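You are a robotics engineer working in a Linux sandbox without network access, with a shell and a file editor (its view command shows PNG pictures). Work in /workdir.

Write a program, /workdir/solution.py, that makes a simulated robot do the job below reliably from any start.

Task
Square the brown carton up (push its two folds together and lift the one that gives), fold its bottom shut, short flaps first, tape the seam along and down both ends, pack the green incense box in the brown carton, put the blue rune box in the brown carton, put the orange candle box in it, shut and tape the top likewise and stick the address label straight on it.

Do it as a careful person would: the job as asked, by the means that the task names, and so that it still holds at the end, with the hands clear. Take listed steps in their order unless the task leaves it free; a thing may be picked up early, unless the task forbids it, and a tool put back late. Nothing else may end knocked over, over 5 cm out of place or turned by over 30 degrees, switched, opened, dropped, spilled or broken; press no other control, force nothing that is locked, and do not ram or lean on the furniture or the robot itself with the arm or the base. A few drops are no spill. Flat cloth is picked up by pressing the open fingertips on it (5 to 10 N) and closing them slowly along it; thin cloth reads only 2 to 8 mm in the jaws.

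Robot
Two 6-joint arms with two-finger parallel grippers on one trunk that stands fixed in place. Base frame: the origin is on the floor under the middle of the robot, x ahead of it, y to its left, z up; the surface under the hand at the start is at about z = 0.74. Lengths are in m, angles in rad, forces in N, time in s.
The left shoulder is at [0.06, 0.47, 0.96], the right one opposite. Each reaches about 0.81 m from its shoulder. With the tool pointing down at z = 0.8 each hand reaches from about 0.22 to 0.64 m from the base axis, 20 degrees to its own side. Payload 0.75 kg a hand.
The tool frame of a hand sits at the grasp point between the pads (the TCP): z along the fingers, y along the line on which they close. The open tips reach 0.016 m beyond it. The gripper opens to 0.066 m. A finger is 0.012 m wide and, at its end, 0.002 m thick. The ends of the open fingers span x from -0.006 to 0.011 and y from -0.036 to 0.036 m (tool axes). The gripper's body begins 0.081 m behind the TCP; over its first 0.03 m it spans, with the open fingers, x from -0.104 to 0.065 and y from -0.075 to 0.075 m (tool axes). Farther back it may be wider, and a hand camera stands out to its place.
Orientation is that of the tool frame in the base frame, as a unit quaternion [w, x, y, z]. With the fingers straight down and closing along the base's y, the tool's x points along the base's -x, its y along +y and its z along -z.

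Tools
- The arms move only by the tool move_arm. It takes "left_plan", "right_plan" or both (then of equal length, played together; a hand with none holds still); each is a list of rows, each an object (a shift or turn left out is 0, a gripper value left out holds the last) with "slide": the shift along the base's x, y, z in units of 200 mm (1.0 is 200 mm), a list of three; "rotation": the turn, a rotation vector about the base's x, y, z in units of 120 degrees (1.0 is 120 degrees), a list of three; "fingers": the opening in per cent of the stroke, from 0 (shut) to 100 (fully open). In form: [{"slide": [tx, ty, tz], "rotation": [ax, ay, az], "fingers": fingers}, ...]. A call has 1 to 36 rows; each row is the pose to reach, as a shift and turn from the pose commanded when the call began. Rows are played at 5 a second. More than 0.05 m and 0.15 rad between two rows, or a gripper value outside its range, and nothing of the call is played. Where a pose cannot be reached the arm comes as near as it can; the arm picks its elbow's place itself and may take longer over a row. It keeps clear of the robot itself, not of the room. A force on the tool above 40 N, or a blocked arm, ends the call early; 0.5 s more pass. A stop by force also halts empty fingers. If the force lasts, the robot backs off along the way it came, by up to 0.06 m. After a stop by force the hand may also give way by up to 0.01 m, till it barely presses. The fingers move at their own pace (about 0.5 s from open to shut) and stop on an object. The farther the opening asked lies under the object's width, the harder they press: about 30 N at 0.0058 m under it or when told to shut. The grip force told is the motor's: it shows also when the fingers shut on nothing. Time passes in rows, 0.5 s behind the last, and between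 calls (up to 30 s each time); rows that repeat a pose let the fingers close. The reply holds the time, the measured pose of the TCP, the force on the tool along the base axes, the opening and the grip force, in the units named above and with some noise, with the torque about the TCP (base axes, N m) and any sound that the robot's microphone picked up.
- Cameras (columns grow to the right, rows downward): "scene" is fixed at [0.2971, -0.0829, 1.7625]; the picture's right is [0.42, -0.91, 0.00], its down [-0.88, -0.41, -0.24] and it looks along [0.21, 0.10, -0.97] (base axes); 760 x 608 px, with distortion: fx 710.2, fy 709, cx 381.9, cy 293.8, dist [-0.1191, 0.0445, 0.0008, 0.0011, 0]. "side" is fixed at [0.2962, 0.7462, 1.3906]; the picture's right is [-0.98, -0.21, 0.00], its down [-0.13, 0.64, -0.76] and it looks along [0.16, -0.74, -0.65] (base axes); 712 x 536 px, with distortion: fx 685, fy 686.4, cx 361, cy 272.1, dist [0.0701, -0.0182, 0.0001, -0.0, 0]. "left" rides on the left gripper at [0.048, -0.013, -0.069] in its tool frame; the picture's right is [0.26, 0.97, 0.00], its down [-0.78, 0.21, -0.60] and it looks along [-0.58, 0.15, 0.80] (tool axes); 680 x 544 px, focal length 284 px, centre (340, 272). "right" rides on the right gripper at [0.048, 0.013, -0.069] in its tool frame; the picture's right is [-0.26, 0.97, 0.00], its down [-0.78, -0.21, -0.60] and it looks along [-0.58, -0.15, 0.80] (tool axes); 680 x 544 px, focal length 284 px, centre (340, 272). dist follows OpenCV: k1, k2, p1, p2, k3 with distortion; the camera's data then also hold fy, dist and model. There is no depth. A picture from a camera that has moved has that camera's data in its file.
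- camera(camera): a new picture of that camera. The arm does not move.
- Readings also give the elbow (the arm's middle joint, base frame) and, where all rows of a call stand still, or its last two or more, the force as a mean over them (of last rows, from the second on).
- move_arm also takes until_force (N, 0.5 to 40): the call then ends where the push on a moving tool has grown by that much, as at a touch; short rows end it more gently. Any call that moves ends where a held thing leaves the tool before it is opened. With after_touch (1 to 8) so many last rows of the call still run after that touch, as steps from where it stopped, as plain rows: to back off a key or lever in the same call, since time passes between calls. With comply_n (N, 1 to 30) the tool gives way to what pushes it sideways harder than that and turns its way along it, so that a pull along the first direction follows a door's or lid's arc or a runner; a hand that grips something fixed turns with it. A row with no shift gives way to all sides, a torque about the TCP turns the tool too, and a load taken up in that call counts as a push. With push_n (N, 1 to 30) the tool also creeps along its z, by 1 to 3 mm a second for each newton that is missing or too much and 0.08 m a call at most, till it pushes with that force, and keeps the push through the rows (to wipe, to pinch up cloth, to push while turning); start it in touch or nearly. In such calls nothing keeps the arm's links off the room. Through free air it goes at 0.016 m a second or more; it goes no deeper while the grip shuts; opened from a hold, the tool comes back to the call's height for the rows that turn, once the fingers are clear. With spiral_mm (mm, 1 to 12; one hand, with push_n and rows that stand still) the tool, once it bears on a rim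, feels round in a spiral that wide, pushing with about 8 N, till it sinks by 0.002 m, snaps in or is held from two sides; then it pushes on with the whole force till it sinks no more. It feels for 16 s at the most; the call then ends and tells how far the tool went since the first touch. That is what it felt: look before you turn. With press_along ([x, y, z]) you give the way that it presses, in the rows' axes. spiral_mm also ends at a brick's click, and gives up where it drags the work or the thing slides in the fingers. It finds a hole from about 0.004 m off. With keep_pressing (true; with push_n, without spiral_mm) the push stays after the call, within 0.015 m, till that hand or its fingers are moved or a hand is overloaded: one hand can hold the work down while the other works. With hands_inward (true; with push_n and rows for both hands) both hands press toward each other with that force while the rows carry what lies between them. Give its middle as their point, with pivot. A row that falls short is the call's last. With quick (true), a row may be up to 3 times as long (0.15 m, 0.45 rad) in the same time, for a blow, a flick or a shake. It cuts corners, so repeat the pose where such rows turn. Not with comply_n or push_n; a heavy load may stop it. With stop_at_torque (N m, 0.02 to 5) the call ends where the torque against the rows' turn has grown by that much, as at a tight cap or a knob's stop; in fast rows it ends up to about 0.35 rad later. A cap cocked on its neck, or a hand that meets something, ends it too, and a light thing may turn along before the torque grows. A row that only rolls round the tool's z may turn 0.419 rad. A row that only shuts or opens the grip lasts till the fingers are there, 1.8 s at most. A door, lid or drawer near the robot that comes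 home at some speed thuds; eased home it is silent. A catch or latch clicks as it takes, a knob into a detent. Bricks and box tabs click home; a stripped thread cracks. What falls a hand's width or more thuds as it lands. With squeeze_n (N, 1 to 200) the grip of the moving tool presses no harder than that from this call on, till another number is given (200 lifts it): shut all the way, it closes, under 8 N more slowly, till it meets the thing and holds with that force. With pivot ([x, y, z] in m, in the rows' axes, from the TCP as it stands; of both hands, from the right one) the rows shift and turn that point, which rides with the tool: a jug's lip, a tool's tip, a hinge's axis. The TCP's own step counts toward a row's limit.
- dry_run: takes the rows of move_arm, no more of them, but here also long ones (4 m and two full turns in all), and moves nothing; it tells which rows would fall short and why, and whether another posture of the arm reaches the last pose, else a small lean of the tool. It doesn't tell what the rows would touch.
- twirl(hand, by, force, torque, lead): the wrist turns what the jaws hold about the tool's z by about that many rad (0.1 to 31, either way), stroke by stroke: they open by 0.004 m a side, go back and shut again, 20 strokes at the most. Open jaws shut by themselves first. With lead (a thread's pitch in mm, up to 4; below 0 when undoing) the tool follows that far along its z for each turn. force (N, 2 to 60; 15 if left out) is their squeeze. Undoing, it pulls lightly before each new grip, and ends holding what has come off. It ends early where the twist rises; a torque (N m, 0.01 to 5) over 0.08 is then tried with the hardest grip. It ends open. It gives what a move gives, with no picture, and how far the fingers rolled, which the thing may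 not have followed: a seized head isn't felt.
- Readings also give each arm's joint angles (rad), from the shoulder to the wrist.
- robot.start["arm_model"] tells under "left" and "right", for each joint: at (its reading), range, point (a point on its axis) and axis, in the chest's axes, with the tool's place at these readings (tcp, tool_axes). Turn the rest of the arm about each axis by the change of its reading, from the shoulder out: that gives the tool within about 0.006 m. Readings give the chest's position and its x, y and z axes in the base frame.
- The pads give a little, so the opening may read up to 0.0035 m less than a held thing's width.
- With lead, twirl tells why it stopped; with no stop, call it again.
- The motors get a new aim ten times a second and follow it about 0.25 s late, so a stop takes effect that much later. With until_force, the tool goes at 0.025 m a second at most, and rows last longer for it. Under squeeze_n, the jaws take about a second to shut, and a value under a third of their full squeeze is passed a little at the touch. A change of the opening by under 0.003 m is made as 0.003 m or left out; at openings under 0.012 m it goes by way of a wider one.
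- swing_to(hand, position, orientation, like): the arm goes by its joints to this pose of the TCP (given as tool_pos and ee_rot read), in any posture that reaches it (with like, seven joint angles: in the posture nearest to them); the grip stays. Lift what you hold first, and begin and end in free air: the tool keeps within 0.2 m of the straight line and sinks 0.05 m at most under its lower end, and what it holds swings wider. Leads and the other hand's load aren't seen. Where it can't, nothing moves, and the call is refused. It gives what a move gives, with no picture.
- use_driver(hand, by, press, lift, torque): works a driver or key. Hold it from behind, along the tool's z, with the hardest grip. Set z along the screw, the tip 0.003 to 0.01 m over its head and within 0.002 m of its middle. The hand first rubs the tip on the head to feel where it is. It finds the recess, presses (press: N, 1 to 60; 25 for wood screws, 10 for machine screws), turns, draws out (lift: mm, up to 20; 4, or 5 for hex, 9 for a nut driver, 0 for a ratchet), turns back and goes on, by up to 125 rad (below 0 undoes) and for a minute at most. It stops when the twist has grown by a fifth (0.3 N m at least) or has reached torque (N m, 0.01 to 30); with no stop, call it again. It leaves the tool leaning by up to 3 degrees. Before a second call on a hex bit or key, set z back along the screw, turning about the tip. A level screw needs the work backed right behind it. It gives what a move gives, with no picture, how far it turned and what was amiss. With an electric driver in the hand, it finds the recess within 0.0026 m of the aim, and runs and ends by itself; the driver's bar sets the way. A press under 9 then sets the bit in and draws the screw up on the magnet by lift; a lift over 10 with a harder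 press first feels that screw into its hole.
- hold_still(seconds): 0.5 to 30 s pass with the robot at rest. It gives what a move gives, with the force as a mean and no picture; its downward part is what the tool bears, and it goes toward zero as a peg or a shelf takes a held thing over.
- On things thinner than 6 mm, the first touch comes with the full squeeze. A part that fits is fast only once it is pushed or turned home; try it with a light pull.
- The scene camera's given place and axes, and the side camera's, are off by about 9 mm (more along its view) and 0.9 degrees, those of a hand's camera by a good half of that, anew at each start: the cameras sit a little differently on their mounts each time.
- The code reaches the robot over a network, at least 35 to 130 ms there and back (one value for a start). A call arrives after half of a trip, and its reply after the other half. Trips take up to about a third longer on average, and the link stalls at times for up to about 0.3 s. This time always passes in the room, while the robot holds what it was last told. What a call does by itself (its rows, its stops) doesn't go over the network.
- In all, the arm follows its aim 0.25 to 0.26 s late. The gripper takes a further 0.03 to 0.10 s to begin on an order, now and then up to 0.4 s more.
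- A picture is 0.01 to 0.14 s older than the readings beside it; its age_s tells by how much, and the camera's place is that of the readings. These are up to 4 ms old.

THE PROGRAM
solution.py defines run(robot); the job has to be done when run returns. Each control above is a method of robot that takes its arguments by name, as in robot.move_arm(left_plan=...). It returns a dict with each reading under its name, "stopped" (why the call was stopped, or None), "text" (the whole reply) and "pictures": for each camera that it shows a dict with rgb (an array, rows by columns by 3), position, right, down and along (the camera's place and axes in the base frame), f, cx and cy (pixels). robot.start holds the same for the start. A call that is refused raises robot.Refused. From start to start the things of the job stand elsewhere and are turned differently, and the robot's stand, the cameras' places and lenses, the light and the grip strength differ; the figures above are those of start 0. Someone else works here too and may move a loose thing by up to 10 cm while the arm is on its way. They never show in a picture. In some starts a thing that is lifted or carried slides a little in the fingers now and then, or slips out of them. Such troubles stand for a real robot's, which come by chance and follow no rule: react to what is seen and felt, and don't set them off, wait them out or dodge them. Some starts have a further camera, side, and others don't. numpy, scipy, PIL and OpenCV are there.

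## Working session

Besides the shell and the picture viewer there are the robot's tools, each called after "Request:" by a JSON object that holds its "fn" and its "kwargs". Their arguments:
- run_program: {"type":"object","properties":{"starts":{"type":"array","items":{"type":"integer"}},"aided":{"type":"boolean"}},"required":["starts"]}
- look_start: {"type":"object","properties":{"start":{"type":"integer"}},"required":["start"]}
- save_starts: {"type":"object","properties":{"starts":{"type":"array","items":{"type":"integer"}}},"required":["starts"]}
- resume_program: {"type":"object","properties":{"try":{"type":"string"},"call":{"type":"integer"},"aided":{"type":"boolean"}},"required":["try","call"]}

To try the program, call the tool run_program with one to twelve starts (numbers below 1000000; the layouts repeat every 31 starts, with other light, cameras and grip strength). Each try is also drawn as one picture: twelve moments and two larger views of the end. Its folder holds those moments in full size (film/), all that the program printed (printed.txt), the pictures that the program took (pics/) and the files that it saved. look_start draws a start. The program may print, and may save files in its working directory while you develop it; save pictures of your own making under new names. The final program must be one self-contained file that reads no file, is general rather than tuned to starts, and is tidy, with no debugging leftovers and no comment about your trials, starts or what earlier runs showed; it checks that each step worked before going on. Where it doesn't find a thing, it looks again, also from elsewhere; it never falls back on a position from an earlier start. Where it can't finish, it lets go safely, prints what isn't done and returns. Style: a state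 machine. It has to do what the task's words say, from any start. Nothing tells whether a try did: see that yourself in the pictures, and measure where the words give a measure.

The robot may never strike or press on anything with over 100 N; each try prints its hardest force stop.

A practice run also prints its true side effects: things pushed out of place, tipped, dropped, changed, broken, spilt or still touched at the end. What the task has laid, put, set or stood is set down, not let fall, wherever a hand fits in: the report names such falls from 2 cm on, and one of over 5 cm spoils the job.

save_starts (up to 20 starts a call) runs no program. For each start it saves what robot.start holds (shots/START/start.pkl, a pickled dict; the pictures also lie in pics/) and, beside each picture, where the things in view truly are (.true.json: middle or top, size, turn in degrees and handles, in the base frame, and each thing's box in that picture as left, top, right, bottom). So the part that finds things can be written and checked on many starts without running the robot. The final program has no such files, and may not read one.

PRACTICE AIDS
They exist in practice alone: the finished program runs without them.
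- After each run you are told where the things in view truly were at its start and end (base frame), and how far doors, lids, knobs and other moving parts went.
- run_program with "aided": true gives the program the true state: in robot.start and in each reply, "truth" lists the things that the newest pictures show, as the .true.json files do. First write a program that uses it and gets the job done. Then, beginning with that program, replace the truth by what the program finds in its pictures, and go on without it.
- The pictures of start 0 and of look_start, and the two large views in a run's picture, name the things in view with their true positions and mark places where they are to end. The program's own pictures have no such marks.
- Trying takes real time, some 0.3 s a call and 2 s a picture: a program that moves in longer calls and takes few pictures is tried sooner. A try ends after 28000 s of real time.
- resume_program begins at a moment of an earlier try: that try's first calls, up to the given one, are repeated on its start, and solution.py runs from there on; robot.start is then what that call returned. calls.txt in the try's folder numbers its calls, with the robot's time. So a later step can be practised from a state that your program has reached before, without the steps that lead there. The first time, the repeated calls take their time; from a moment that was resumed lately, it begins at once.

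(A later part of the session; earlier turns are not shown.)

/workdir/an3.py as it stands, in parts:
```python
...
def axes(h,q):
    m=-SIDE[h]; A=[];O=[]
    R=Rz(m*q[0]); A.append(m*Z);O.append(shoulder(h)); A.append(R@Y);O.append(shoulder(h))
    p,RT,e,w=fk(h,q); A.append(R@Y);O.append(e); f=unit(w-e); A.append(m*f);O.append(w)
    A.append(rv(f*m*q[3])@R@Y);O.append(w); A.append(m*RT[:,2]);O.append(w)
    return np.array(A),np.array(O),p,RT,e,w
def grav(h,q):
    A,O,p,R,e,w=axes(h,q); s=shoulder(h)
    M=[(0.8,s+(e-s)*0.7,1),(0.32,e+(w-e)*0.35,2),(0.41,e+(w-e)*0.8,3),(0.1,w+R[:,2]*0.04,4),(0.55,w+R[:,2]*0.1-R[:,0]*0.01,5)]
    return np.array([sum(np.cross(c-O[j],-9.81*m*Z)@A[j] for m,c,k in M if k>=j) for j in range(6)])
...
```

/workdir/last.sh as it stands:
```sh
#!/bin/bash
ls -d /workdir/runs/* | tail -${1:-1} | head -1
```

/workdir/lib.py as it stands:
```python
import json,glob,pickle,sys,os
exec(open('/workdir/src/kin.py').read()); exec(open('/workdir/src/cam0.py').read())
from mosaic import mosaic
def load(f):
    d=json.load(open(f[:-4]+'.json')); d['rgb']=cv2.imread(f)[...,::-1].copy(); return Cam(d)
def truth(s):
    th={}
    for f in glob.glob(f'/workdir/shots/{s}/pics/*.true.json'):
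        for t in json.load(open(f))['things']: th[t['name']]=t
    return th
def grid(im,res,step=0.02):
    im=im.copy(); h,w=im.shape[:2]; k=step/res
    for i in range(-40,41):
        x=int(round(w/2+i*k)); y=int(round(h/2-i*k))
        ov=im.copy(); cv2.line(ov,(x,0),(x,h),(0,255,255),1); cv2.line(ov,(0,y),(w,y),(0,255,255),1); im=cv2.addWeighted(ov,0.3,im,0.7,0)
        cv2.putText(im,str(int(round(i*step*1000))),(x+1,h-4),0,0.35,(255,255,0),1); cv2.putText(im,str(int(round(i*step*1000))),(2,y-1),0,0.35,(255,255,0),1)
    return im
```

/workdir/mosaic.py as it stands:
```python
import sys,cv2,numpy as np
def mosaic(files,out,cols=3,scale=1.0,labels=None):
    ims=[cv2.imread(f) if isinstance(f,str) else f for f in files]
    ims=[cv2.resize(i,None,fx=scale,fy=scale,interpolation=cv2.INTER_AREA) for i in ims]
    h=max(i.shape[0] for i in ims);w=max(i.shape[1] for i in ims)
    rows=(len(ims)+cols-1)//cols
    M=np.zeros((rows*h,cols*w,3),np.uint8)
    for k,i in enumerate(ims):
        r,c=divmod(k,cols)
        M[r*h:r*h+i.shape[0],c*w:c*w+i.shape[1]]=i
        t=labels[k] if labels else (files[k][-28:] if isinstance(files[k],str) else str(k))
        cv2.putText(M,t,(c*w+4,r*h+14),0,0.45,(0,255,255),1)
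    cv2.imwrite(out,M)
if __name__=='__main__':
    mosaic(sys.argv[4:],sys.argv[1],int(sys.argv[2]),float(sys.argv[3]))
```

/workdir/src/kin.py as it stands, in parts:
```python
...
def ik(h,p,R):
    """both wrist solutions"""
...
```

Request:
{"fn": "run_program", "kwargs": {"starts": [0,16,20], "aided": true}}

```text
start 0: the program ran to its end; ended at 53 s after 38 calls; force stops 0; side effects: none; picture: runs/008_start0/film.png
truly, at the start (base frame, m): brown carton middle [0.465, 0.085, 0.742], turned -90.0 degrees; green incense box middle [0.509, 0.244, 0.762], turned 0.0 degrees; brown carton inside top [0.42, 0.085, 0.818], turned -90.0 degrees; blue rune box middle [0.422, -0.314, 0.765], turned -114.0 degrees; orange candle box middle [0.521, -0.332, 0.774], turned -103.0 degrees; address label middle [0.516, 0.379, 0.824], turned -3.0 degrees; brown carton back bottom flap middle [0.376, -0.065, 0.751], turned to 0.0 degrees (shut 90.0, open 0.0); brown carton back wall middle [0.465, -0.065, 0.751], turned to 178.0 degrees (shut 90.0, open 0.0); brown carton left bottom flap middle [0.38, 0.12, 0.748], turned to 0.0 degrees (shut 90.0, open 0.0); brown carton front bottom flap middle [0.376, 0.085, 0.742], turned to 0.0 degrees (shut 90.0, open 0.0); brown carton left wall middle [0.465, 0.12, 0.748], turned to 2.0 degrees (shut 90.0, open 0.0); brown carton back top flap middle [0.554, -0.065, 0.751], turned to 0.0 degrees (shut 90.0, open 0.0); brown carton left top flap middle [0.55, 0.12, 0.748], turned to 0.0 degrees (shut 90.0, open 0.0); brown carton front top flap middle [0.554, 0.085, 0.742], turned to 0.0 degrees (shut 90.0, open 0.0); order board middle [0.514, 0.344, 0.744], turned -3.0 degrees; label feeder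 middle [0.517, 0.405, 0.786], turned -3.0 degrees
truly, at the end (base frame, m): brown carton middle [0.465, 0.085, 0.742], turned -90.0 degrees; green incense box middle [0.509, 0.244, 0.762], turned 0.0 degrees; brown carton inside top [0.42, 0.085, 0.818], turned -90.0 degrees; blue rune box middle [0.422, -0.314, 0.765], turned -114.0 degrees; orange candle box middle [0.521, -0.332, 0.774], turned -103.0 degrees; address label middle [0.516, 0.379, 0.824], turned -3.0 degrees; red tape gun middle [0.491, -0.476, 0.778], turned -9.0 degrees; label feeder middle [0.517, 0.405, 0.786], turned -3.0 degrees; purple moon cloth middle [0.518, 0.605, 0.763], its own corners [[0.45, 0.643, 0.74], [0.437, 0.532, 0.741], [0.657, 0.514, 0.74], [0.576, 0.714, 0.74]], 38% lying open; tape gun board middle [0.512, -0.419, 0.744], turned -109.0 degrees; order board middle [0.514, 0.344, 0.744], turned -3.0 degrees
truly, parts that move: brown carton back bottom flap turns from 90 (shut) to 0 (open) degrees: 0 at the start, 0 to 0 on the way, 0 at the end; brown carton back wall turns from 90 (shut) to 0 (open) degrees: 178 at the start, 178 to 178 on the way, 178 at the end; brown carton left bottom flap turns from 90 (shut) to 0 (open) degrees: 0 at the start, 0 to 0 on the way, 0 at the end; brown carton front bottom flap turns from 90 (shut) to 0 (open) degrees: 0 at the start, 0 to 0 on the way, 0 at the end; brown carton left wall turns from 90 (shut) to 0 (open) degrees: 2 at the start, 2 to 2 on the way, 2 at the end; brown carton back top flap turns from 90 (shut) to 0 (open) degrees: 0 at the start, 0 to 0 on the way, 0 at the end; brown carton left top flap turns from 90 (shut) to 0 (open) degrees: 0 at the start, 0 to 0 on the way, 0 at the end; brown carton front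 top flap turns from 90 (shut) to 0 (open) degrees: 0 at the start, 0 to 0 on the way, 0 at the end

start 16: the program ran to its end; ended at 55 s after 38 calls; force stops 0; side effects: none; picture: runs/008_start16/film.png
truly, at the start (base frame, m): brown carton middle [0.365, 0.135, 0.742], turned -90.0 degrees; green incense box middle [0.34, 0.31, 0.762], turned 7.0 degrees; brown carton inside top [0.32, 0.135, 0.818], turned -90.0 degrees; blue rune box middle [0.558, -0.458, 0.765], turned 77.0 degrees; orange candle box middle [0.456, -0.46, 0.774], turned 88.0 degrees; address label middle [0.332, 0.445, 0.824], turned 4.0 degrees; brown carton back bottom flap middle [0.276, -0.015, 0.751], turned to 0.0 degrees (shut 90.0, open 0.0); brown carton left bottom flap middle [0.28, 0.17, 0.748], turned to 0.0 degrees (shut 90.0, open 0.0); brown carton back wall middle [0.365, -0.015, 0.751], turned to 178.0 degrees (shut 90.0, open 0.0); brown carton left wall middle [0.365, 0.17, 0.748], turned to 2.0 degrees (shut 90.0, open 0.0); brown carton front bottom flap middle [0.276, 0.135, 0.742], turned to 0.0 degrees (shut 90.0, open 0.0); brown carton left top flap middle [0.45, 0.17, 0.748], turned to 0.0 degrees (shut 90.0, open 0.0); brown carton back top flap middle [0.454, -0.015, 0.751], turned to 0.0 degrees (shut 90.0, open 0.0); brown carton front top flap middle [0.454, 0.135, 0.742], turned to 0.0 degrees (shut 90.0, open 0.0); order board middle [0.334, 0.41, 0.744], turned 4.0 degrees; red tape gun middle [0.457, -0.313, 0.778], turned -178.0 degrees
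truly, at the end (base frame, m): brown carton middle [0.365, 0.135, 0.742], turned -90.0 degrees; green incense box middle [0.34, 0.31, 0.762], turned 7.0 degrees; brown carton inside top [0.32, 0.135, 0.818], turned -90.0 degrees; blue rune box middle [0.558, -0.458, 0.765], turned 77.0 degrees; orange candle box middle [0.456, -0.46, 0.774], turned 88.0 degrees; address label middle [0.332, 0.445, 0.824], turned 4.0 degrees; label feeder middle [0.33, 0.471, 0.786], turned 3.0 degrees; order board middle [0.334, 0.41, 0.744], turned 4.0 degrees; purple moon cloth middle [0.418, 0.655, 0.763], its own corners [[0.35, 0.693, 0.74], [0.337, 0.582, 0.741], [0.557, 0.564, 0.74], [0.476, 0.764, 0.74]], 38% lying open; red tape gun middle [0.457, -0.313, 0.778], turned -178.0 degrees; tape gun board middle [0.448, -0.373, 0.744], turned 82.0 degrees; brown carton left bottom flap middle [0.28, 0.17, 0.748], turned to 0.0 degrees (shut 90.0, open 0.0); brown carton left wall middle [0.365, 0.17, 0.748], turned to 2.0 degrees (shut 90.0, open 0.0)
truly, parts that move: brown carton back bottom flap turns from 90 (shut) to 0 (open) degrees: 0 at the start, 0 to 0 on the way, 0 at the end; brown carton left bottom flap turns from 90 (shut) to 0 (open) degrees: 0 at the start, 0 to 0 on the way, 0 at the end; brown carton back wall turns from 90 (shut) to 0 (open) degrees: 178 at the start, 178 to 178 on the way, 178 at the end; brown carton left wall turns from 90 (shut) to 0 (open) degrees: 2 at the start, 2 to 2 on the way, 2 at the end; brown carton front bottom flap turns from 90 (shut) to 0 (open) degrees: 0 at the start, 0 to 0 on the way, 0 at the end; brown carton left top flap turns from 90 (shut) to 0 (open) degrees: 0 at the start, 0 to 0 on the way, 0 at the end;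 brown carton back top flap turns from 90 (shut) to 0 (open) degrees: 0 at the start, 0 to 0 on the way, 0 at the end; brown carton front top flap turns from 90 (shut) to 0 (open) degrees: 0 at the start, 0 to 0 on the way, 0 at the end

start 20: the program ran to its end; ended at 56 s after 38 calls; force stops 0; side effects: none; picture: runs/008_start20/film.png
truly, at the start (base frame, m): brown carton middle [0.415, 0.035, 0.742], turned -90.0 degrees; green incense box middle [0.351, 0.301, 0.762], turned -81.0 degrees; brown carton inside top [0.37, 0.035, 0.818], turned -90.0 degrees; blue rune box middle [0.526, -0.352, 0.765], turned -166.0 degrees; orange candle box middle [0.572, -0.442, 0.774], turned -155.0 degrees; address label middle [0.485, 0.315, 0.824], turned -84.0 degrees; brown carton back bottom flap middle [0.326, -0.115, 0.751], turned to 0.0 degrees (shut 90.0, open 0.0); brown carton back wall middle [0.415, -0.115, 0.751], turned to 178.0 degrees (shut 90.0, open 0.0); brown carton back top flap middle [0.504, -0.115, 0.751], turned to 0.0 degrees (shut 90.0, open 0.0); brown carton front bottom flap middle [0.326, 0.035, 0.742], turned to 0.0 degrees (shut 90.0, open 0.0); brown carton left bottom flap middle [0.33, 0.07, 0.748], turned to 0.0 degrees (shut 90.0, open 0.0); brown carton left wall middle [0.415, 0.07, 0.748], turned to 2.0 degrees (shut 90.0, open 0.0); brown carton front top flap middle [0.504, 0.035, 0.742], turned to 0.0 degrees (shut 90.0, open 0.0); order board middle [0.45, 0.311, 0.744], turned -84.0 degrees; label feeder middle [0.511, 0.317, 0.786], turned -84.0 degrees; brown carton left top flap middle [0.5, 0.07, 0.748], turned to 0.0 degrees (shut 90.0, open 0.0)
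truly, at the end (base frame, m): brown carton middle [0.415, 0.035, 0.742], turned -90.0 degrees; green incense box middle [0.351, 0.301, 0.762], turned -81.0 degrees; brown carton inside top [0.37, 0.035, 0.818], turned -90.0 degrees; blue rune box middle [0.526, -0.352, 0.765], turned -166.0 degrees; orange candle box middle [0.572, -0.442, 0.774], turned -155.0 degrees; address label middle [0.485, 0.315, 0.824], turned -84.0 degrees; red tape gun middle [0.44, -0.507, 0.778], turned -61.0 degrees; purple moon cloth middle [0.468, 0.555, 0.763], its own corners [[0.4, 0.593, 0.74], [0.387, 0.482, 0.741], [0.607, 0.464, 0.74], [0.526, 0.664, 0.74]], 38% lying open; tape gun board middle [0.498, -0.488, 0.744], turned -161.0 degrees; label feeder middle [0.511, 0.317, 0.786], turned -84.0 degrees; order board middle [0.45, 0.311, 0.744], turned -84.0 degrees
truly, parts that move: brown carton back bottom flap turns from 90 (shut) to 0 (open) degrees: 0 at the start, 0 to 0 on the way, 0 at the end; brown carton back wall turns from 90 (shut) to 0 (open) degrees: 178 at the start, 178 to 178 on the way, 178 at the end; brown carton back top flap turns from 90 (shut) to 0 (open) degrees: 0 at the start, 0 to 0 on the way, 0 at the end; brown carton front bottom flap turns from 90 (shut) to 0 (open) degrees: 0 at the start, 0 to 0 on the way, 0 at the end; brown carton left bottom flap turns from 90 (shut) to 0 (open) degrees: 0 at the start, 0 to 0 on the way, 0 at the end; brown carton left wall turns from 90 (shut) to 0 (open) degrees: 2 at the start, 2 to 2 on the way, 2 at the end; brown carton front top flap turns from 90 (shut) to 0 (open) degrees: 0 at the start, 0 to 0 on the way, 0 at the end; brown carton left top flap turns from 90 (shut) to 0 (open) degrees: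 0 at the start, 0 to 0 on the way, 0 at the end
```

```bash
cd /workdir; R=$(ls runs | grep ^008); python3 an2.py $R | grep scene; python3 an3.py $R | awk 'NR%3==1'
```

```text
004_scene.png [ 1. 16.  2.] [ 0.1  1.7 -0.3] 0.94 534
005_scene.png [15.  7. 25.] [-1.   0.5 -0.8] 0.96 558
005_scene.png [16.  7. 21.] [ 0.   0.6 -0.5] 0.99 581
008_start0 left 6 dq [-0.4  0.9 -1.5  0.2  2.  -2.9] cam [ 3.5 -6.4 -6.7] [-0.2  0.1  0. ] g [-0. -0.] b [ 0. -0. -0.] rms mm 1.4 deg 0.18
008_start0 right 8 dq [-0.6  0.9 -0.9  0.7  1.3  3. ] cam [-1.   1.8 -1.8] [ 0.3 -0.3 -0. ] g [-0. -0.] b [ 0. -0.  0.] rms mm 2.8 deg 0.50
008_start16 left 8 dq [-0.4 -0.9  0.4  1.8 -0.6 -1.2] cam [-0.8  1.4 -1.9] [ 0.3 -0.3 -0. ] g [0. 0.] b [-0.  0. -0.] rms mm 1.9 deg 0.24
008_start16 right 8 dq [-0.2 -0.  -0.2  1.4 -0.9 -2.4] cam [ 2.8 -4.  -9.4] [-0.2 -0.1  0. ] g [-0.  0.] b [-0. -0.  0.] rms mm 1.1 deg 0.12
008_start20 left 8 dq [ 0.2  0.6 -1.1 -0.8  1.2 -0. ] cam [  0.5  -2.  -12.5] [-0.  -0.7  0. ] g [0. 0.] b [ 0. -0.  0.] rms mm 2.8 deg 0.36
008_start20 right 8 dq [-0.2  0.  -0.2  0.4  0.4  2.2] cam [ 2.7 -5.8  2.7] [ 0.5 -0.4  0. ] g [-0. -0.] b [ 0. -0. -0.] rms mm 1.0 deg 0.22
```

```bash
cd /workdir; cat > an4.py <<'E'
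from an3 import *
def jac(h,q):
    A,O,p,R,e,w=axes(h,q); return np.vstack([np.cross(A,p-O).T,A.T])
if __name__=='__main__':
  rows=[]
  for run in glob.glob('runs/00[78]*'):
    rec=pickle.load(open(f'{run}/rec.pkl','rb'))
    for h in('left','right'):
        prev=None
        for i,(name,kw,r,cmd) in enumerate(rec):
            if name!='move_arm' or i<2: continue
            q=np.array(r[h+'_joint angles'])[[0,1,3,4,5,6]]
            qc=min(ik(h,*cmd[h]),key=lambda a:abs(a-q).sum())
            if prev is not None and h+'_plan' in kw and abs(q[4])>0.4: rows.append((qc-q,q-prev,grav(h,q),jac(h,q),np.r_[r[h+'_wrist_force'],r[h+'_wrist_torque']],q))
            prev=q
  E,DQ,G,J,F,Q=map(np.array,zip(*rows))
  for j in range(6):
    m=(abs(DQ[:,j])>0.03)&(abs(DQ[:,j])<0.3); A=np.c_[np.ones(m.sum()),np.sign(DQ[m,j]),G[m,j],np.sign(DQ[m,j])*abs(G[m,j])]
    c=np.linalg.lstsq(A,E[m,j],rcond=None)[0]; print(j,m.sum(),np.round(c*1e3,2),'res',round(np.std(A@c-E[m,j])*1e3,1),'G',G[:,j].min().round(2),G[:,j].max().round(2))
  T=np.einsum('nij,ni->nj',J,F)
  for j in range(6):
    A=np.c_[E,np.ones(len(E)),G[:,j]]; c=np.linalg.lstsq(A,T[:,j],rcond=None)[0]; print(j,np.round(c,2),np.std(A@c-T[:,j]).round(2),np.std(T[:,j]).round(2))
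E
python3 an4.py
```

```text
0 120 [0.46 4.86 0.   0.  ] res 3.3 G 0.0 0.0
1 109 [-1.85  4.01 -2.85  1.36] res 3.3 G 2.11 8.61
2 113 [ 0.89  9.01 -2.91 -0.23] res 5.5 G 1.04 3.51
3 105 [  0.74   4.45 -16.24  -1.84] res 5.3 G -0.25 0.28
4 110 [-1.02  2.43 -6.97  3.35] res 4.3 G -0.17 0.52
5 97 [  0.11   7.13   2.64 158.52] res 6.2 G -0.01 0.02
0 [-41.1    2.19   1.82 -12.81  -4.51  -7.33   0.06   0.  ] 0.31 0.4
1 [ -3.66 -22.65 -63.5  -13.47 -62.38  -5.79  -0.67  -0.01] 0.58 0.71
2 [ -27.75   68.2  -133.63  -37.7  -117.    -14.04    0.87   -0.34] 1.3 2.21
3 [-15.86   1.45   1.32  -6.26   0.71  -5.05   0.02  -0.21] 0.15 0.19
4 [ -10.54   69.27  -70.67   -8.38 -105.88    0.81    0.64   -2.09] 0.81 1.44
5 [-0.6   0.05  0.44 -7.81  0.33 -9.89  0.01  0.13] 0.05 0.09
```

```bash
cd /workdir; cat > src/a_math.py <<'E'
import math

import cv2
import numpy as np
from scipy import ndimage
from scipy.optimize import least_squares
from scipy.spatial.transform import Rotation

X, Y, Z = np.eye(3)
rad, deg = math.radians, math.degrees


# ------------------------------------------------------------------ geometry

def vec(*a):
    return np.array(a, float)


def norm(v):
    return float(np.linalg.norm(v))


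def unit(v):
    return np.asarray(v, float) / norm(v)


def wrap(a):
    return (a + math.pi) % (2 * math.pi) - math.pi


def rv(v):
    """Rotation matrix of a rotation vector."""
    return cv2.Rodrigues(np.asarray(v, float))[0]


def lg(R):
    """Rotation vector of a rotation matrix."""
    w = vec(R[2, 1] - R[1, 2], R[0, 2] - R[2, 0], R[1, 0] - R[0, 1]) / 2
    s, c = norm(w), (R[0, 0] + R[1, 1] + R[2, 2] - 1) / 2
    if c < -0.9:
        return Rotation.from_matrix(R).as_rotvec()
    return w if s < 1e-9 else w * (math.atan2(s, c) / s)


def Rx(a):
    c, s = math.cos(a), math.sin(a)
    return np.array([[1, 0, 0], [0, c, -s], [0, s, c]])


def Ry(a):
    c, s = math.cos(a), math.sin(a)
    return np.array([[c, 0, s], [0, 1, 0], [-s, 0, c]])


def Rz(a):
    c, s = math.cos(a), math.sin(a)
    return np.array([[c, -s, 0], [s, c, 0], [0, 0, 1]])


def from_quat(q):
    return Rotation.from_quat([q[1], q[2], q[3], q[0]]).as_matrix()


def to_quat(R):
    return [float(v) for v in np.roll(Rotation.from_matrix(R).as_quat(), 1)]


def axes_from(z, x_hint):
    """Right-handed axes with this z and with x as near to the hint as can be."""
    z = unit(z)
    x = unit(x_hint - z * (np.asarray(x_hint) @ z))
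    return np.column_stack([x, np.cross(z, x), z])


class Pose:
    """A rigid frame; `@` chains frames or maps points."""

    def __init__(self, p=(0, 0, 0), R=None):
        self.p = np.array(p, float)
        self.R = np.eye(3) if R is None else R

    def __matmul__(self, other):
        if isinstance(other, Pose):
            return Pose(self.p + self.R @ other.p, self.R @ other.R)
        return np.asarray(other, float) @ self.R.T + self.p

    def inv(self):
        return Pose(-self.R.T @ self.p, self.R.T)

    def moved(self, shift):
        return Pose(self.p + shift, self.R)

    def toward(self, other, t):
        return Pose(self.p + (other.p - self.p) * t, rv(lg(other.R @ self.R.T) * t) @ self.R)

    def gap(self, other):
        return norm(other.p - self.p), norm(lg(other.R @ self.R.T))

    @property
    def yaw(self):
        return math.atan2(self.R[1, 0], self.R[0, 0])


def flat_pose(x, y, yaw, z=0.0):
    return Pose((x, y, z), Rz(yaw))


DOWN = axes_from(-Z, -X)


def aim(heading, lean, roll=0.0):
    """Tool axes (angles in degrees): fingers down, leant so that they point towards the heading."""
    return Rz(rad(heading)) @ Ry(-rad(lean)) @ DOWN @ Rz(rad(roll))


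# ------------------------------------------------------------------ arm model

HANDS = ("left", "right")
SIDE = {"left": 1.0, "right": -1.0}
UPPER_ARM, FOREARM, HAND_LENGTH, ELBOW_BEND = 0.30594, 0.3, 0.1997, 0.1974
LIMITS = np.array([[-3.054, 3.054], [-1.815, 1.2217], [0.035, 3.107],
                   [-3.054, 3.054], [-1.8326, 2.199], [-3.054, 3.054]])
STIFFNESS = vec(43, 265, 227, 10.4, 37, 10.4)
TIP = vec(0.0025, 0, 0.016)


def shoulder(hand):
    return vec(0.06, 0.47 * SIDE[hand], 0.96)


def chain(hand, q):
    """Tool pose, joint axes and a point on each axis."""
    m, s = -SIDE[hand], shoulder(hand)
    R = Rz(m * q[0]) @ Ry(q[1] + ELBOW_BEND)
    elbow, pitch = s + R[:, 2] * UPPER_ARM, R[:, 1]
    R = R @ Ry(q[2] - ELBOW_BEND)
    wrist, fore = elbow + R[:, 2] * FOREARM, R[:, 2]
    R = R @ Rz(m * q[3])
    nod = R[:, 1]
    R = R @ Ry(q[4]) @ Rz(m * q[5])
    return (Pose(wrist + R[:, 2] * HAND_LENGTH, R), np.array([m * Z, pitch, pitch, m * fore, nod, m * R[:, 2]]),
            np.array([s, s, elbow, wrist, wrist, wrist]))


def fk(hand, q):
    return chain(hand, q)[0]


def jacobian(hand, q):
    tool, axes, points = chain(hand, q)
    return tool, np.vstack([np.cross(axes, tool.p - points).T, axes.T])


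def ik(hand, pose):
    """Both wrist postures that give this pose; none where it is too far."""
    m = -SIDE[hand]
    w = pose.p - pose.R[:, 2] * HAND_LENGTH - shoulder(hand)
    c = (w @ w - UPPER_ARM ** 2 - FOREARM ** 2) / (2 * UPPER_ARM * FOREARM)
    if abs(c) > 1:
        return []
    waist, elbow = math.atan2(w[1], w[0]), math.acos(c)
    lift = math.atan2(math.hypot(w[0], w[1]), w[2]) - math.atan2(FOREARM * math.sin(elbow), UPPER_ARM + FOREARM * c)
    M = (Rz(waist) @ Ry(lift + elbow)).T @ pose.R
    nod = math.acos(max(-1.0, min(1.0, M[2, 2])))
    return [vec(m * waist, lift - ELBOW_BEND, elbow + ELBOW_BEND, m * math.atan2(s * M[1, 2], s * M[0, 2]), s * nod,
                m * math.atan2(s * M[2, 1], -s * M[2, 0])) for s in (1, -1)]


def slack(q):
    """How far the nearest joint is from its end."""
    return float(np.min(np.minimum(q - LIMITS[:, 0], LIMITS[:, 1] - q)))


def follow(hand, q, pose):
    """The posture near q that gives the pose; damped, so that it stays calm where the wrist is straight."""
    weight = vec(1, 1, 1, 0.2, 0.2, 0.2)
    for _ in range(8):
        tool, J = jacobian(hand, q)
        error = np.r_[pose.p - tool.p, lg(pose.R @ tool.R.T)] * weight
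        if norm(error) < 5e-5:
            break
        J = J * weight[:, None]
        q = np.clip(q + np.linalg.solve(J.T @ J + 0.02 ** 2 * np.eye(6), J.T @ error),
                    LIMITS[:, 0] + 0.03, LIMITS[:, 1] - 0.03)
    return q


def gravity_torque(hand, q):
    tool, axes, points = chain(hand, q)
    s, elbow, wrist = points[0], points[2], points[3]
    links = [(0.8, s + (elbow - s) * 0.7), (0.32, elbow + (wrist - elbow) * 0.35), (0.41, elbow + (wrist - elbow) * 0.8),
             (0.1, wrist + tool.R[:, 2] * 0.04), (0.55, wrist + tool.R[:, 2] * 0.1 - tool.R[:, 0] * 0.01)]
    torque, mass, moment = np.zeros(6), 0.0, np.zeros(3)
    for j in range(5, 0, -1):
        mass, moment = mass + links[j - 1][0], moment + links[j - 1][0] * links[j - 1][1]
        arm = moment - mass * points[j]
        torque[j] = 9.81 * (arm[0] * axes[j][1] - arm[1] * axes[j][0])
    return torque


def sag_and_friction(hand, q):
    """How far a joint's command has to lead its reading: against gravity, and against friction."""
    g = gravity_torque(hand, q)
    sag = vec(0, -1.85, 0.9, 0, -1.0, 0) - vec(0, 2.85, 2.9, 16, 7, 0) * g
    return sag * 1e-3, vec(4.9, 4.0 + 1.2 * abs(g[1]), 8.5, 4.3, 3.2, 7.5) * 1e-3
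E
cat > src/b_motion.py <<'E'


# ------------------------------------------------------------------ motion

class Trouble(Exception):
    """A step did not turn out as it should."""


class Arm:
    """One soft arm: where it is, where it is meant to be, and the command that takes it there."""

    def __init__(self, hand):
        self.hand, self.side = hand, SIDE[hand]
        self.offsets = np.zeros(6)      # true joint angles less their readings
        self.mount = Pose()             # true place of the hand's camera in its told frame
        self.read = self.goal = self.sent = None
        self.rub = np.zeros(6)          # the side on which each joint's friction bears
        self.trim = np.zeros(6)         # what feedback has added to the command
        self.load = None                # (weight in N, its place in the tool frame)
        self.width = self.squeeze = 0.0
        self.force = np.zeros(3)

    def take(self, reply):
        q = np.delete(np.array(reply[self.hand + "_joint angles"], float), 2)
        tool, J = jacobian(self.hand, q)
        self.read = q + np.linalg.pinv(J[:3], 0.05) @ (np.array(reply[self.hand + "_tool_pos"]) - tool.p)
        self.width, self.squeeze = reply[self.hand + "_gripper_width"], reply[self.hand + "_finger_force"]
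        self.force = np.array(reply[self.hand + "_wrist_force"], float)

    def restart(self, reply):
        """The robot has put its command where the arm stands."""
        self.sent = Pose(reply[self.hand + "_tool_pos"], from_quat(reply[self.hand + "_ee_rot"]))
        self.goal, self.rub, self.trim = self.q, np.zeros(6), np.zeros(6)

    @property
    def q(self):
        return self.read + self.offsets

    @property
    def pose(self):
        return fk(self.hand, self.q)

    @property
    def aim(self):
        return fk(self.hand, self.goal)

    @property
    def tip(self):
        return self.pose @ TIP

    def command(self, q, push=None):
        """The pose to ask for so that the arm goes to posture q, bearing its load and pushing with (force, point)."""
        self.rub = np.clip(self.rub + (q - self.goal) / 0.002, -1, 1)
        self.goal = q
        sag, friction = sag_and_friction(self.hand, q)
        lead = sag + friction * self.rub + self.trim
        tool, J = jacobian(self.hand, q)
        for force, point in ([(self.load[0] * Z, self.load[1])] if self.load else []) + ([push] if push else []):
            lead = lead + J.T @ np.r_[force, np.cross(tool.R @ point, force)] / STIFFNESS
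        return fk(self.hand, np.clip(q - self.offsets + lead, LIMITS[:, 0] + 0.003, LIMITS[:, 1] - 0.003))


class Step:
    """One row of a plan: a posture, with a gripper opening (m) and a push if they are wanted."""

    def __init__(self, q, opening=None, push=None):
        self.q, self.opening, self.push = q, opening, push


def line(start, end, step):
    """Poses from start (left out) to end, at most a step (m) apart."""
    shift, turn = start.gap(end)
    n = max(1, math.ceil(shift / step), math.ceil(turn / min(0.12, step * 6)))
    return [start.toward(end, (i + 1) / n) for i in range(n)]


def at_tip(point, R):
    """The tool pose that puts the fingertips at this point."""
    return Pose(point - R @ TIP, R)


class Body:
    """Both arms and the cameras, in true (calibrated) coordinates."""

    STROKE = 0.066

    def __init__(self, robot):
        self.robot = robot
        self.arms = {hand: Arm(hand) for hand in HANDS}
        self.left, self.right = self.arms["left"], self.arms["right"]
        self.reply = robot.start
        for arm in self.arms.values():
            arm.take(self.reply)
            arm.restart(self.reply)

    def call(self, name, **arguments):
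        reply = getattr(self.robot, name)(**arguments)
        if "left_tool_pos" in reply:
            self.reply = reply
            for arm in self.arms.values():
                arm.take(reply)
        return reply

    def swing(self, arm, q):
        """Go to a posture by the joints; this also fixes what the command is."""
        arm.goal, arm.rub, arm.trim = q, np.sign(q - arm.q), np.zeros(6)
        pose = arm.command(q)
        self.call("swing_to", hand=arm.hand, position=pose.p.tolist(), orientation=to_quat(pose.R),
                  like=np.insert(q - arm.offsets, 2, 0).tolist())
        arm.sent = pose

    def play(self, plans, **options):
        """Play lists of steps, one for each arm, together. Tells whether they ran to their end."""
        count = max(len(steps) for steps in plans.values())
        rows = {arm: [] for arm in plans}
        last = {arm: arm.sent for arm in plans}
        for i in range(count):
            steps = {arm: plan[min(i, len(plan) - 1)] for arm, plan in plans.items()}
            poses = {arm: arm.command(step.q, step.push) for arm, step in steps.items()}
            gaps = [last[arm].gap(poses[arm]) for arm in plans]
            parts = max(1, max(math.ceil(max(shift / 0.048, turn / 0.145)) for shift, turn in gaps))
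            for arm in plans:
                rows[arm] += [(last[arm].toward(poses[arm], (k + 1) / parts), steps[arm].opening) for k in range(parts)]
            last = poses
        for first in range(0, len(rows[next(iter(plans))]), 36):
            arguments = dict(options)
            for arm in plans:
                base, arguments[arm.hand + "_plan"] = arm.sent, []
                for arm.sent, opening in rows[arm][first:first + 36]:
                    row = {"slide": ((arm.sent.p - base.p) / 0.2).tolist(),
                           "rotation": (lg(arm.sent.R @ base.R.T) / rad(120)).tolist()}
                    if opening is not None:
                        row["fingers"] = float(np.clip(opening / self.STROKE * 100, 0, 100))
                    arguments[arm.hand + "_plan"].append(row)
            reply = self.call("move_arm", **arguments)
            if reply["stopped"]:
                for arm in plans:
                    arm.restart(reply)
                return False
        return True

    @staticmethod
    def steps(arm, poses, opening=None, push=None):
        q, plan = arm.goal, []
        for pose in poses:
            q = follow(arm.hand, q, pose)
            plan.append(Step(q, opening, push))
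        return plan

    def trace(self, paths, opening=None, **options):
        """Follow lists of poses, one list for each arm."""
        return self.play({arm: self.steps(arm, poses, opening) for arm, poses in paths.items()}, **options)

    def go(self, targets, step=0.03, opening=None, **options):
        """Straight moves, one for each arm; a target may also be a list of corners."""
        targets = {arm: t if isinstance(t, list) else [t] for arm, t in targets.items()}
        paths, last = {arm: [] for arm in targets}, {arm: arm.aim for arm in targets}
        for i in range(max(len(t) for t in targets.values())):
            ends = {arm: t[min(i, len(t) - 1)] for arm, t in targets.items()}
            n = max(len(line(last[arm], ends[arm], step)) for arm in targets)
            for arm in targets:
                paths[arm] += [last[arm].toward(ends[arm], (k + 1) / n) for k in range(n)]
            last = ends
        return self.trace(paths, opening, **options)

    def settle(self, *arms, within=0.0012, tries=3):
        """In free air, take out what is left between aim and reading."""
        for _ in range(tries):
            off = [arm for arm in arms if norm(arm.tip - arm.aim @ TIP) > within or arm.pose.gap(arm.aim)[1] > 0.012]
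            if not off:
                break
            for arm in off:
                error = arm.goal - arm.q
                matters = np.abs(error) > vec(1, 1, 1.5, 2.5, 2.5, 5) * 1e-3
                turning = matters & (np.sign(error) != np.sign(arm.rub))
                arm.rub = np.where(matters, np.sign(error), arm.rub)
                arm.trim = np.clip(arm.trim + np.where(turning, 0.3, 0.9) * error * matters, -0.06, 0.06)
            self.play({arm: [Step(arm.goal)] for arm in off})

    def grip(self, arm, opening, **options):
        return self.play({arm: [Step(arm.goal, opening)] * 2}, **options)

    def wait(self, seconds=0.5):
        self.call("hold_still", seconds=seconds)

    def joint_path(self, arm, q):
        """Steps that turn all joints evenly to posture q."""
        start, n = arm.goal, 1
        while True:
            poses = [fk(arm.hand, start + (q - start) * i / n) for i in range(n + 1)]
            worst = max(max(shift / 0.04, turn / 0.13) for shift, turn in (a.gap(b) for a, b in zip(poses, poses[1:])))
            if worst <= 1 and np.abs(q - start).max() / n < 0.2:
                return [Step(start + (q - start) * (i + 1) / n) for i in range(n)]
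            n = max(n + 1, math.ceil(n * worst))
E
cat > src/dbg.py <<'E'


# ---- debugging aids (experiments only)
import pickle
np.set_printoptions(precision=4, suppress=True, linewidth=170)
_LOG = open('log.txt', 'w')
def log(*a): print(*a, file=_LOG); _LOG.flush()
_call = Body.call
def _dcall(self, name, **kw):
    if not hasattr(self, 'rec'): self.rec = []; self.truth = {t['name']: t for t in self.robot.start.get('truth', [])}; self.live = set()
    r = _call(self, name, **kw)
    for t in r.get('truth', []): self.truth[t['name']] = t
    self.live = {t['name'] for t in r.get('truth', [])}
    self.rec.append((name, kw, {k: v for k, v in r.items() if k != 'pictures'}, {h: (a.sent.p, a.sent.R, a.goal, a.offsets) for h, a in self.arms.items()}))
    if r.get('stopped'): log(len(self.rec), 'STOP', r['stopped'][:150])
    for k in r:
        if 'sound' in k or 'hear' in k or 'micro' in k: log(len(self.rec), k, r[k])
    return r
Body.call = _dcall
def save(b): pickle.dump(b.rec, open('rec.pkl', 'wb'))
def cam(b, *cs):
    for c in cs: p = b.call('camera', camera=c)['pictures'][c]
    return p
def st(a):
    return f"{a.hand[0]} tip={np.round(a.tip*1000).astype(int)} err={np.round((a.tip-a.aim@TIP)*1000,1)} rot={np.round(np.degrees(lg(a.pose.R@a.aim.R.T)),1)} F={np.round(a.force)} w={a.width*1000:.1f}"
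def cart(b):
    T = b.truth; s = f'#{len(b.rec)} '
    if 'brown carton' in T: t = T['brown carton']; s += f"C{'=' if 'brown carton' in b.live else '~'}{t['centre']} yaw {t['yaw']} tilt {t['tilt']} "
    for n, t in sorted(T.items()):
        if 'now' in t and n in b.live and (abs(t['now']) > 1.5): s += ''.join(w[0] for w in n.split()[2:]) + '=' + str(int(t['now'])) + ' '
    return s
def best(arm, pose):
    c = [q for q in ik(arm.hand, pose) if slack(q) > 0.02]
    return min(c, key=lambda q: np.abs(q - arm.goal).sum())
def jgo(b, arm, pose): return b.play({arm: b.joint_path(arm, best(arm, pose))})
OFF6 = {'left': np.radians([1.3, 1., -1.3, -3.6, 0.3, -1.3]), 'right': np.radians([0.5, 0.1, 0, -1.7, 0.5, -5.6])}
def begin(robot, sync=True):
    b = Body(robot)
    for h, a in b.arms.items(): a.offsets = OFF6[h]; a.goal = a.q
    if sync:
        for a in b.arms.values(): b.swing(a, a.q + vec(0, -0.03, 0, 0, 0, 0))
    else:
        for a in b.arms.values():
            a.sent = fk(a.hand, a.read + sag_and_friction(a.hand, a.read)[0])
        b.wait()
    return b
def touch(b, arms):
    """lower onto the table, give the height error"""
    pass
E
cat > mk.sh <<'E'
#!/bin/bash
cat src/a_math.py src/b_motion.py src/dbg.py "$@" > solution.py; python3 -m py_compile solution.py
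E
cat > show.sh <<'E'
#!/bin/bash
# show.sh [cols] [scale] [grep]
d=$(./last.sh); cut -c1-220 $d/log.txt; cat $d/printed.txt | tail -8 | cut -c1-300
python3 mosaic.py v/m.png ${1:-4} ${2:-0.6} $(ls $d/pics/*.png | grep -v /000_ | grep -E "${3:-.}" | tail -${4:-12})
E
chmod +x show.sh
cat > ex/e6.py <<'E'
def run(robot):
    b=begin(robot); L,R=b.left,b.right
    x=0.465; yl=0.145; yp=-0.075; yr=-0.225
    RL=aim(-90,0); RR=aim(90,0)
    def to(l,r,step=0.03,**k): b.go({L:at_tip(vec(*l),RL),R:at_tip(vec(*r),RR)},step,**k)
    def rep(t): log(t,st(L)); log('   ',st(R)); log('   ',cart(b))
    to((x,yl+0.025,0.82),(x,yr-0.025,0.82),opening=0.03); rep('above'); b.settle(L,R); rep('settled')
    to((x,yl+0.025,0.736),(x,yr-0.025,0.736),0.015); rep('touch')
    zl,zr=L.tip[2]+0.002,R.tip[2]+0.002
    to((x,yl+0.025,zl),(x,yr-0.025,zr)); b.settle(L,R); rep('hover')
    to((x,yl+0.003,zl),(x,yr-0.002,zr),0.005); rep('push'); cam(b,'side')
    for th in (10,20,35,50,70,90,105):
        sh=0.06*min(1,max(0,th-20)/50)
        RL=aim(-90,50*min(1,max(0,th-20)/50)); RR=aim(90,30*min(1,max(0,th-20)/50))
        r=0.15 if th<40 else 0.13
        to((x,yl+0.003-sh,zl+0.003*(th>30)),(x,yp-sh-r*math.cos(rad(th))-0.002,zr+0.11*math.sin(rad(th))),0.006)
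        cam(b,'side'); rep(th)
    b.go({R:R.aim.moved(vec(0,-0.1,0))},0.01)
    cam(b,'side'); rep('free'); b.wait(10); rep('later')
    save(b)
E
./mk.sh ex/e6.py
```

```text
(no output)
```

Request:
{"fn": "run_program", "kwargs": {"starts": [6], "aided": true}}

```text
start 6: the program ran to its end; ended at 41 s after 30 calls; force stops 0; side effects: order carton left is still touched; order carton right is still touched; picture: runs/009_start6/film.png
truly, at the start (base frame, m): brown carton middle [0.465, 0.035, 0.742], turned -90.0 degrees; green incense box middle [0.488, 0.293, 0.762], turned -78.0 degrees; brown carton inside top [0.42, 0.035, 0.818], turned -90.0 degrees; blue rune box middle [0.417, -0.432, 0.765], turned -78.0 degrees; orange candle box middle [0.508, -0.388, 0.774], turned -67.0 degrees; address label middle [0.622, 0.315, 0.824], turned -81.0 degrees; brown carton back bottom flap middle [0.376, -0.115, 0.751], turned to 0.0 degrees (shut 90.0, open 0.0); brown carton left bottom flap middle [0.38, 0.07, 0.748], turned to 0.0 degrees (shut 90.0, open 0.0); brown carton front bottom flap middle [0.376, 0.035, 0.742], turned to 0.0 degrees (shut 90.0, open 0.0); brown carton back wall middle [0.465, -0.115, 0.751], turned to 178.0 degrees (shut 90.0, open 0.0); brown carton left wall middle [0.465, 0.07, 0.748], turned to 2.0 degrees (shut 90.0, open 0.0); brown carton left top flap middle [0.55, 0.07, 0.748], turned to 0.0 degrees (shut 90.0, open 0.0); brown carton back top flap middle [0.554, -0.115, 0.751], turned to 0.0 degrees (shut 90.0, open 0.0); brown carton front top flap middle [0.554, 0.035, 0.742], turned to 0.0 degrees (shut 90.0, open 0.0); order board middle [0.587, 0.309, 0.744], turned -81.0 degrees
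truly, at the end (base frame, m): brown carton middle [0.474, -0.013, 0.765], turned -89.0 degrees; green incense box middle [0.488, 0.293, 0.762], turned -78.0 degrees; brown carton inside top [0.429, 0.002, 0.84], turned -89.0 degrees; blue rune box middle [0.417, -0.432, 0.765], turned -78.0 degrees; orange candle box middle [0.508, -0.388, 0.774], turned -67.0 degrees; address label middle [0.622, 0.315, 0.824], turned -81.0 degrees; brown carton right wall middle [0.476, -0.166, 0.85], turned to 42.1 degrees (shut 90.0, open 0.0); brown carton left wall middle [0.473, 0.052, 0.806], turned to 42.1 degrees (shut 90.0, open 0.0); brown carton right bottom flap middle [0.391, -0.167, 0.85], turned to -0.0 degrees (shut 90.0, open 0.0); brown carton right top flap middle [0.561, -0.164, 0.85], turned to -0.0 degrees (shut 90.0, open 0.0); brown carton left top flap middle [0.558, 0.054, 0.806], turned to 0.0 degrees (shut 90.0, open 0.0); brown carton left bottom flap middle [0.388, 0.051, 0.806], turned to 0.0 degrees (shut 90.0, open 0.0); brown carton back wall middle [0.475, -0.1, 0.891], turned to 137.9 degrees (shut 90.0, open 0.0); brown carton back bottom flap middle [0.386, -0.101, 0.891], turned to 0.0 degrees (shut 90.0, open 0.0); brown carton front top flap middle [0.563, -0.012, 0.766], turned to 0.7 degrees (shut 90.0, open 0.0); brown carton front bottom flap middle [0.385, -0.015, 0.766], turned to 0.7 degrees (shut 90.0, open 0.0)
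truly, parts that move: brown carton back bottom flap turns from 90 (shut) to 0 (open) degrees: 0 at the start, 0 to 0 on the way, 0 at the end; brown carton left bottom flap turns from 90 (shut) to 0 (open) degrees: 0 at the start, 0 to 0 on the way, 0 at the end; brown carton front bottom flap turns from 90 (shut) to 0 (open) degrees: 0 at the start, 0 to 0.8 on the way, 0.7 at the end; brown carton back wall turns from 90 (shut) to 0 (open) degrees: 178 at the start, 108.7 to 178 on the way, 137.9 at the end; brown carton left wall turns from 90 (shut) to 0 (open) degrees: 2 at the start, 2 to 71.3 on the way, 42.1 at the end; brown carton left top flap turns from 90 (shut) to 0 (open) degrees: 0 at the start, 0 to 0 on the way, 0 at the end; brown carton back top flap turns from 90 (shut) to 0 (open) degrees: 0 at the start, 0 to 0 on the way, 0 at the end; brown carton front top flap turns from 90 (shut) to 0 (open) degrees: 0 at the start, 0 to 0.7 on the way, 0.7 at the end
```

```bash
cd /workdir; ./show.sh 5 0.55
```

```text
above l tip=[465 169 820] err=[ 0.5 -0.8 -0.4] rot=[-0.1  0.   0.1] F=[-8.  4.  1.] w=30.1
    r tip=[ 465 -250  821] err=[ 0.2 -0.3  1.3] rot=[ 0.2  0.  -0. ] F=[-9. -4.  1.] w=30.1
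    #3 C=[0.465, 0.035, 0.742] yaw -90.0 tilt 0 bw=178 lw=2 
settled l tip=[465 171 819] err=[-0.2  1.  -0.8] rot=[ 0.1  0.  -0.4] F=[ 7. -6. -2.] w=30.1
    r tip=[ 464 -250  820] err=[-1.1  0.1 -0.5] rot=[-0.1  0.2 -0.4] F=[ 8.  4. -2.] w=30.1
    #6 C=[0.465, 0.035, 0.742] yaw -90.0 tilt 0 bw=178 lw=2 
touch l tip=[465 172 738] err=[0.1 1.5 2.1] rot=[ 0.1 -0.2 -0.6] F=[-1.  1.  5.] w=30.1
    r tip=[ 464 -250  739] err=[-1.3  0.3  3.1] rot=[ 0.2  0.3 -0.7] F=[-3. -0. 11.] w=29.3
    #7 C=[0.465, 0.035, 0.742] yaw -90.0 tilt 0 bw=178 lw=2 
hover l tip=[466 170 740] err=[ 0.6  0.1 -0.3] rot=[ 0.  -0.1  0.2] F=[-0.  1.  3.] w=30.1
    r tip=[ 464 -252  741] err=[-0.7 -1.7 -0.1] rot=[-0.4  0.3 -0. ] F=[ 8.  4. -5.] w=30.1
    #11 C=[0.465, 0.035, 0.742] yaw -90.0 tilt 0 bw=178 lw=2 
push l tip=[468 152 740] err=[ 2.6  4.4 -0.1] rot=[0.5 0.1 0.2] F=[-9.  9.  4.] w=30.1
    r tip=[ 466 -233  741] err=[ 1.4 -5.8 -0. ] rot=[-0.5  0.  -0.3] F=[-6. -7.  3.] w=30.1
    #12 C=[0.466, 0.037, 0.742] yaw -90.0 tilt 0 bw=178 lw=2 
10 l tip=[468 152 740] err=[2.9 4.  0. ] rot=[0.5 0.  0.3] F=[-7.  8.  3.] w=30.1
    r tip=[ 467 -231  759] err=[ 2.4 -6.6 -1.5] rot=[-0.7  0.2 -0.3] F=[-0. -3. -5.] w=30.1
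    #15 C~[0.466, 0.037, 0.742] yaw -90.0 tilt 0 bw=178 lw=2 
20 l tip=[468 152 740] err=[3.  4.3 0.1] rot=[0.6 0.  0.2] F=[-7.  9.  4.] w=30.1
    r tip=[ 469 -230  778] err=[  3.6 -11.6  -0.8] rot=[-1.   0.2 -0.6] F=[ 0. -5. -5.] w=30.1
    #17 C~[0.466, 0.037, 0.742] yaw -90.0 tilt 0 bw=178 lw=2 
35 l tip=[473 145 740] err=[ 8.2 14.9 -3.1] rot=[0.8 0.3 1. ] F=[ 8. -0. -4.] w=30.1
    r tip=[ 468 -231  803] err=[  3.2 -13.1  -1.7] rot=[-0.9  0.3 -0.5] F=[ 8. -0. -3.] w=30.1
    #19 C~[0.466, 0.037, 0.742] yaw -90.0 tilt 0 bw=178 lw=2 
50 l tip=[481 143 741] err=[15.5 30.7 -1.7] rot=[1.3 0.  1.8] F=[-2. 17. 16.] w=29.8
    r tip=[ 479 -228  823] err=[ 14.1 -31.5  -2.1] rot=[-1.9 -0.5 -1.8] F=[ 9. -8.  0.] w=29.9
    #21 C~[0.466, 0.037, 0.742] yaw -90.0 tilt 0 bw=177 lw=2 
70 l tip=[492 122 744] err=[27.3 33.5  0.7] rot=[ 0.7 -0.5  4.2] F=[-1. 14.  9.] w=29.8
    r tip=[ 478 -199  849] err=[ 13.2 -17.2   4.5] rot=[ 0.  -0.9 -2. ] F=[ 8. -3.  2.] w=29.9
    #23 C=[0.486, 0.006, 0.744] yaw -92.0 tilt 1 bw=125 lw=54 
90 l tip=[480 105 743] err=[14.6 17.2  0.3] rot=[ 0.1 -0.   2.5] F=[-1.  9. 10.] w=29.9
    r tip=[ 466 -140  850] err=[ 1.4 -2.7 -0.6] rot=[-0.2  0.1 -0.2] F=[-7. -5.  1.] w=30.1
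    #25 C=[0.476, -0.011, 0.767] yaw -90.0 tilt 10 bw=110 lw=69 
105 l tip=[477 102 743] err=[12.  13.7  0.3] rot=[0.  0.  2.2] F=[-0.  5.  6.] w=30.1
    r tip=[ 473 -114  850] err=[  7.9 -10.9   2.3] rot=[-0.5 -0.2 -0.9] F=[ -9. -12.   4.] w=30.2
    #27 C=[0.477, -0.004, 0.793] yaw -89.0 tilt 25 bw=124 lw=56 
free l tip=[475  99 744] err=[ 9.9 11.1  0.6] rot=[-0.1  0.1  1.9] F=[-0.  5.  6.] w=30.1
    r tip=[ 464 -205  847] err=[-0.9 -1.8 -0.7] rot=[0.2 0.4 0.1] F=[ 8.  3. -3.] w=30.1
    #29 C=[0.474, -0.013, 0.765] yaw -89.0 tilt 12 bw=137 lw=42 
later l tip=[475  99 744] err=[10.  11.1  0.6] rot=[-0.1  0.1  1.9] F=[-1.  5.  7.] w=30.1
    r tip=[ 463 -206  848] err=[-1.8 -2.2  0.6] rot=[0.2 0.4 0.2] F=[ 6.  2. -2.] w=30.1
    #30 C=[0.474, -0.013, 0.765] yaw -89.0 tilt 12 bw=137 lw=42 
```

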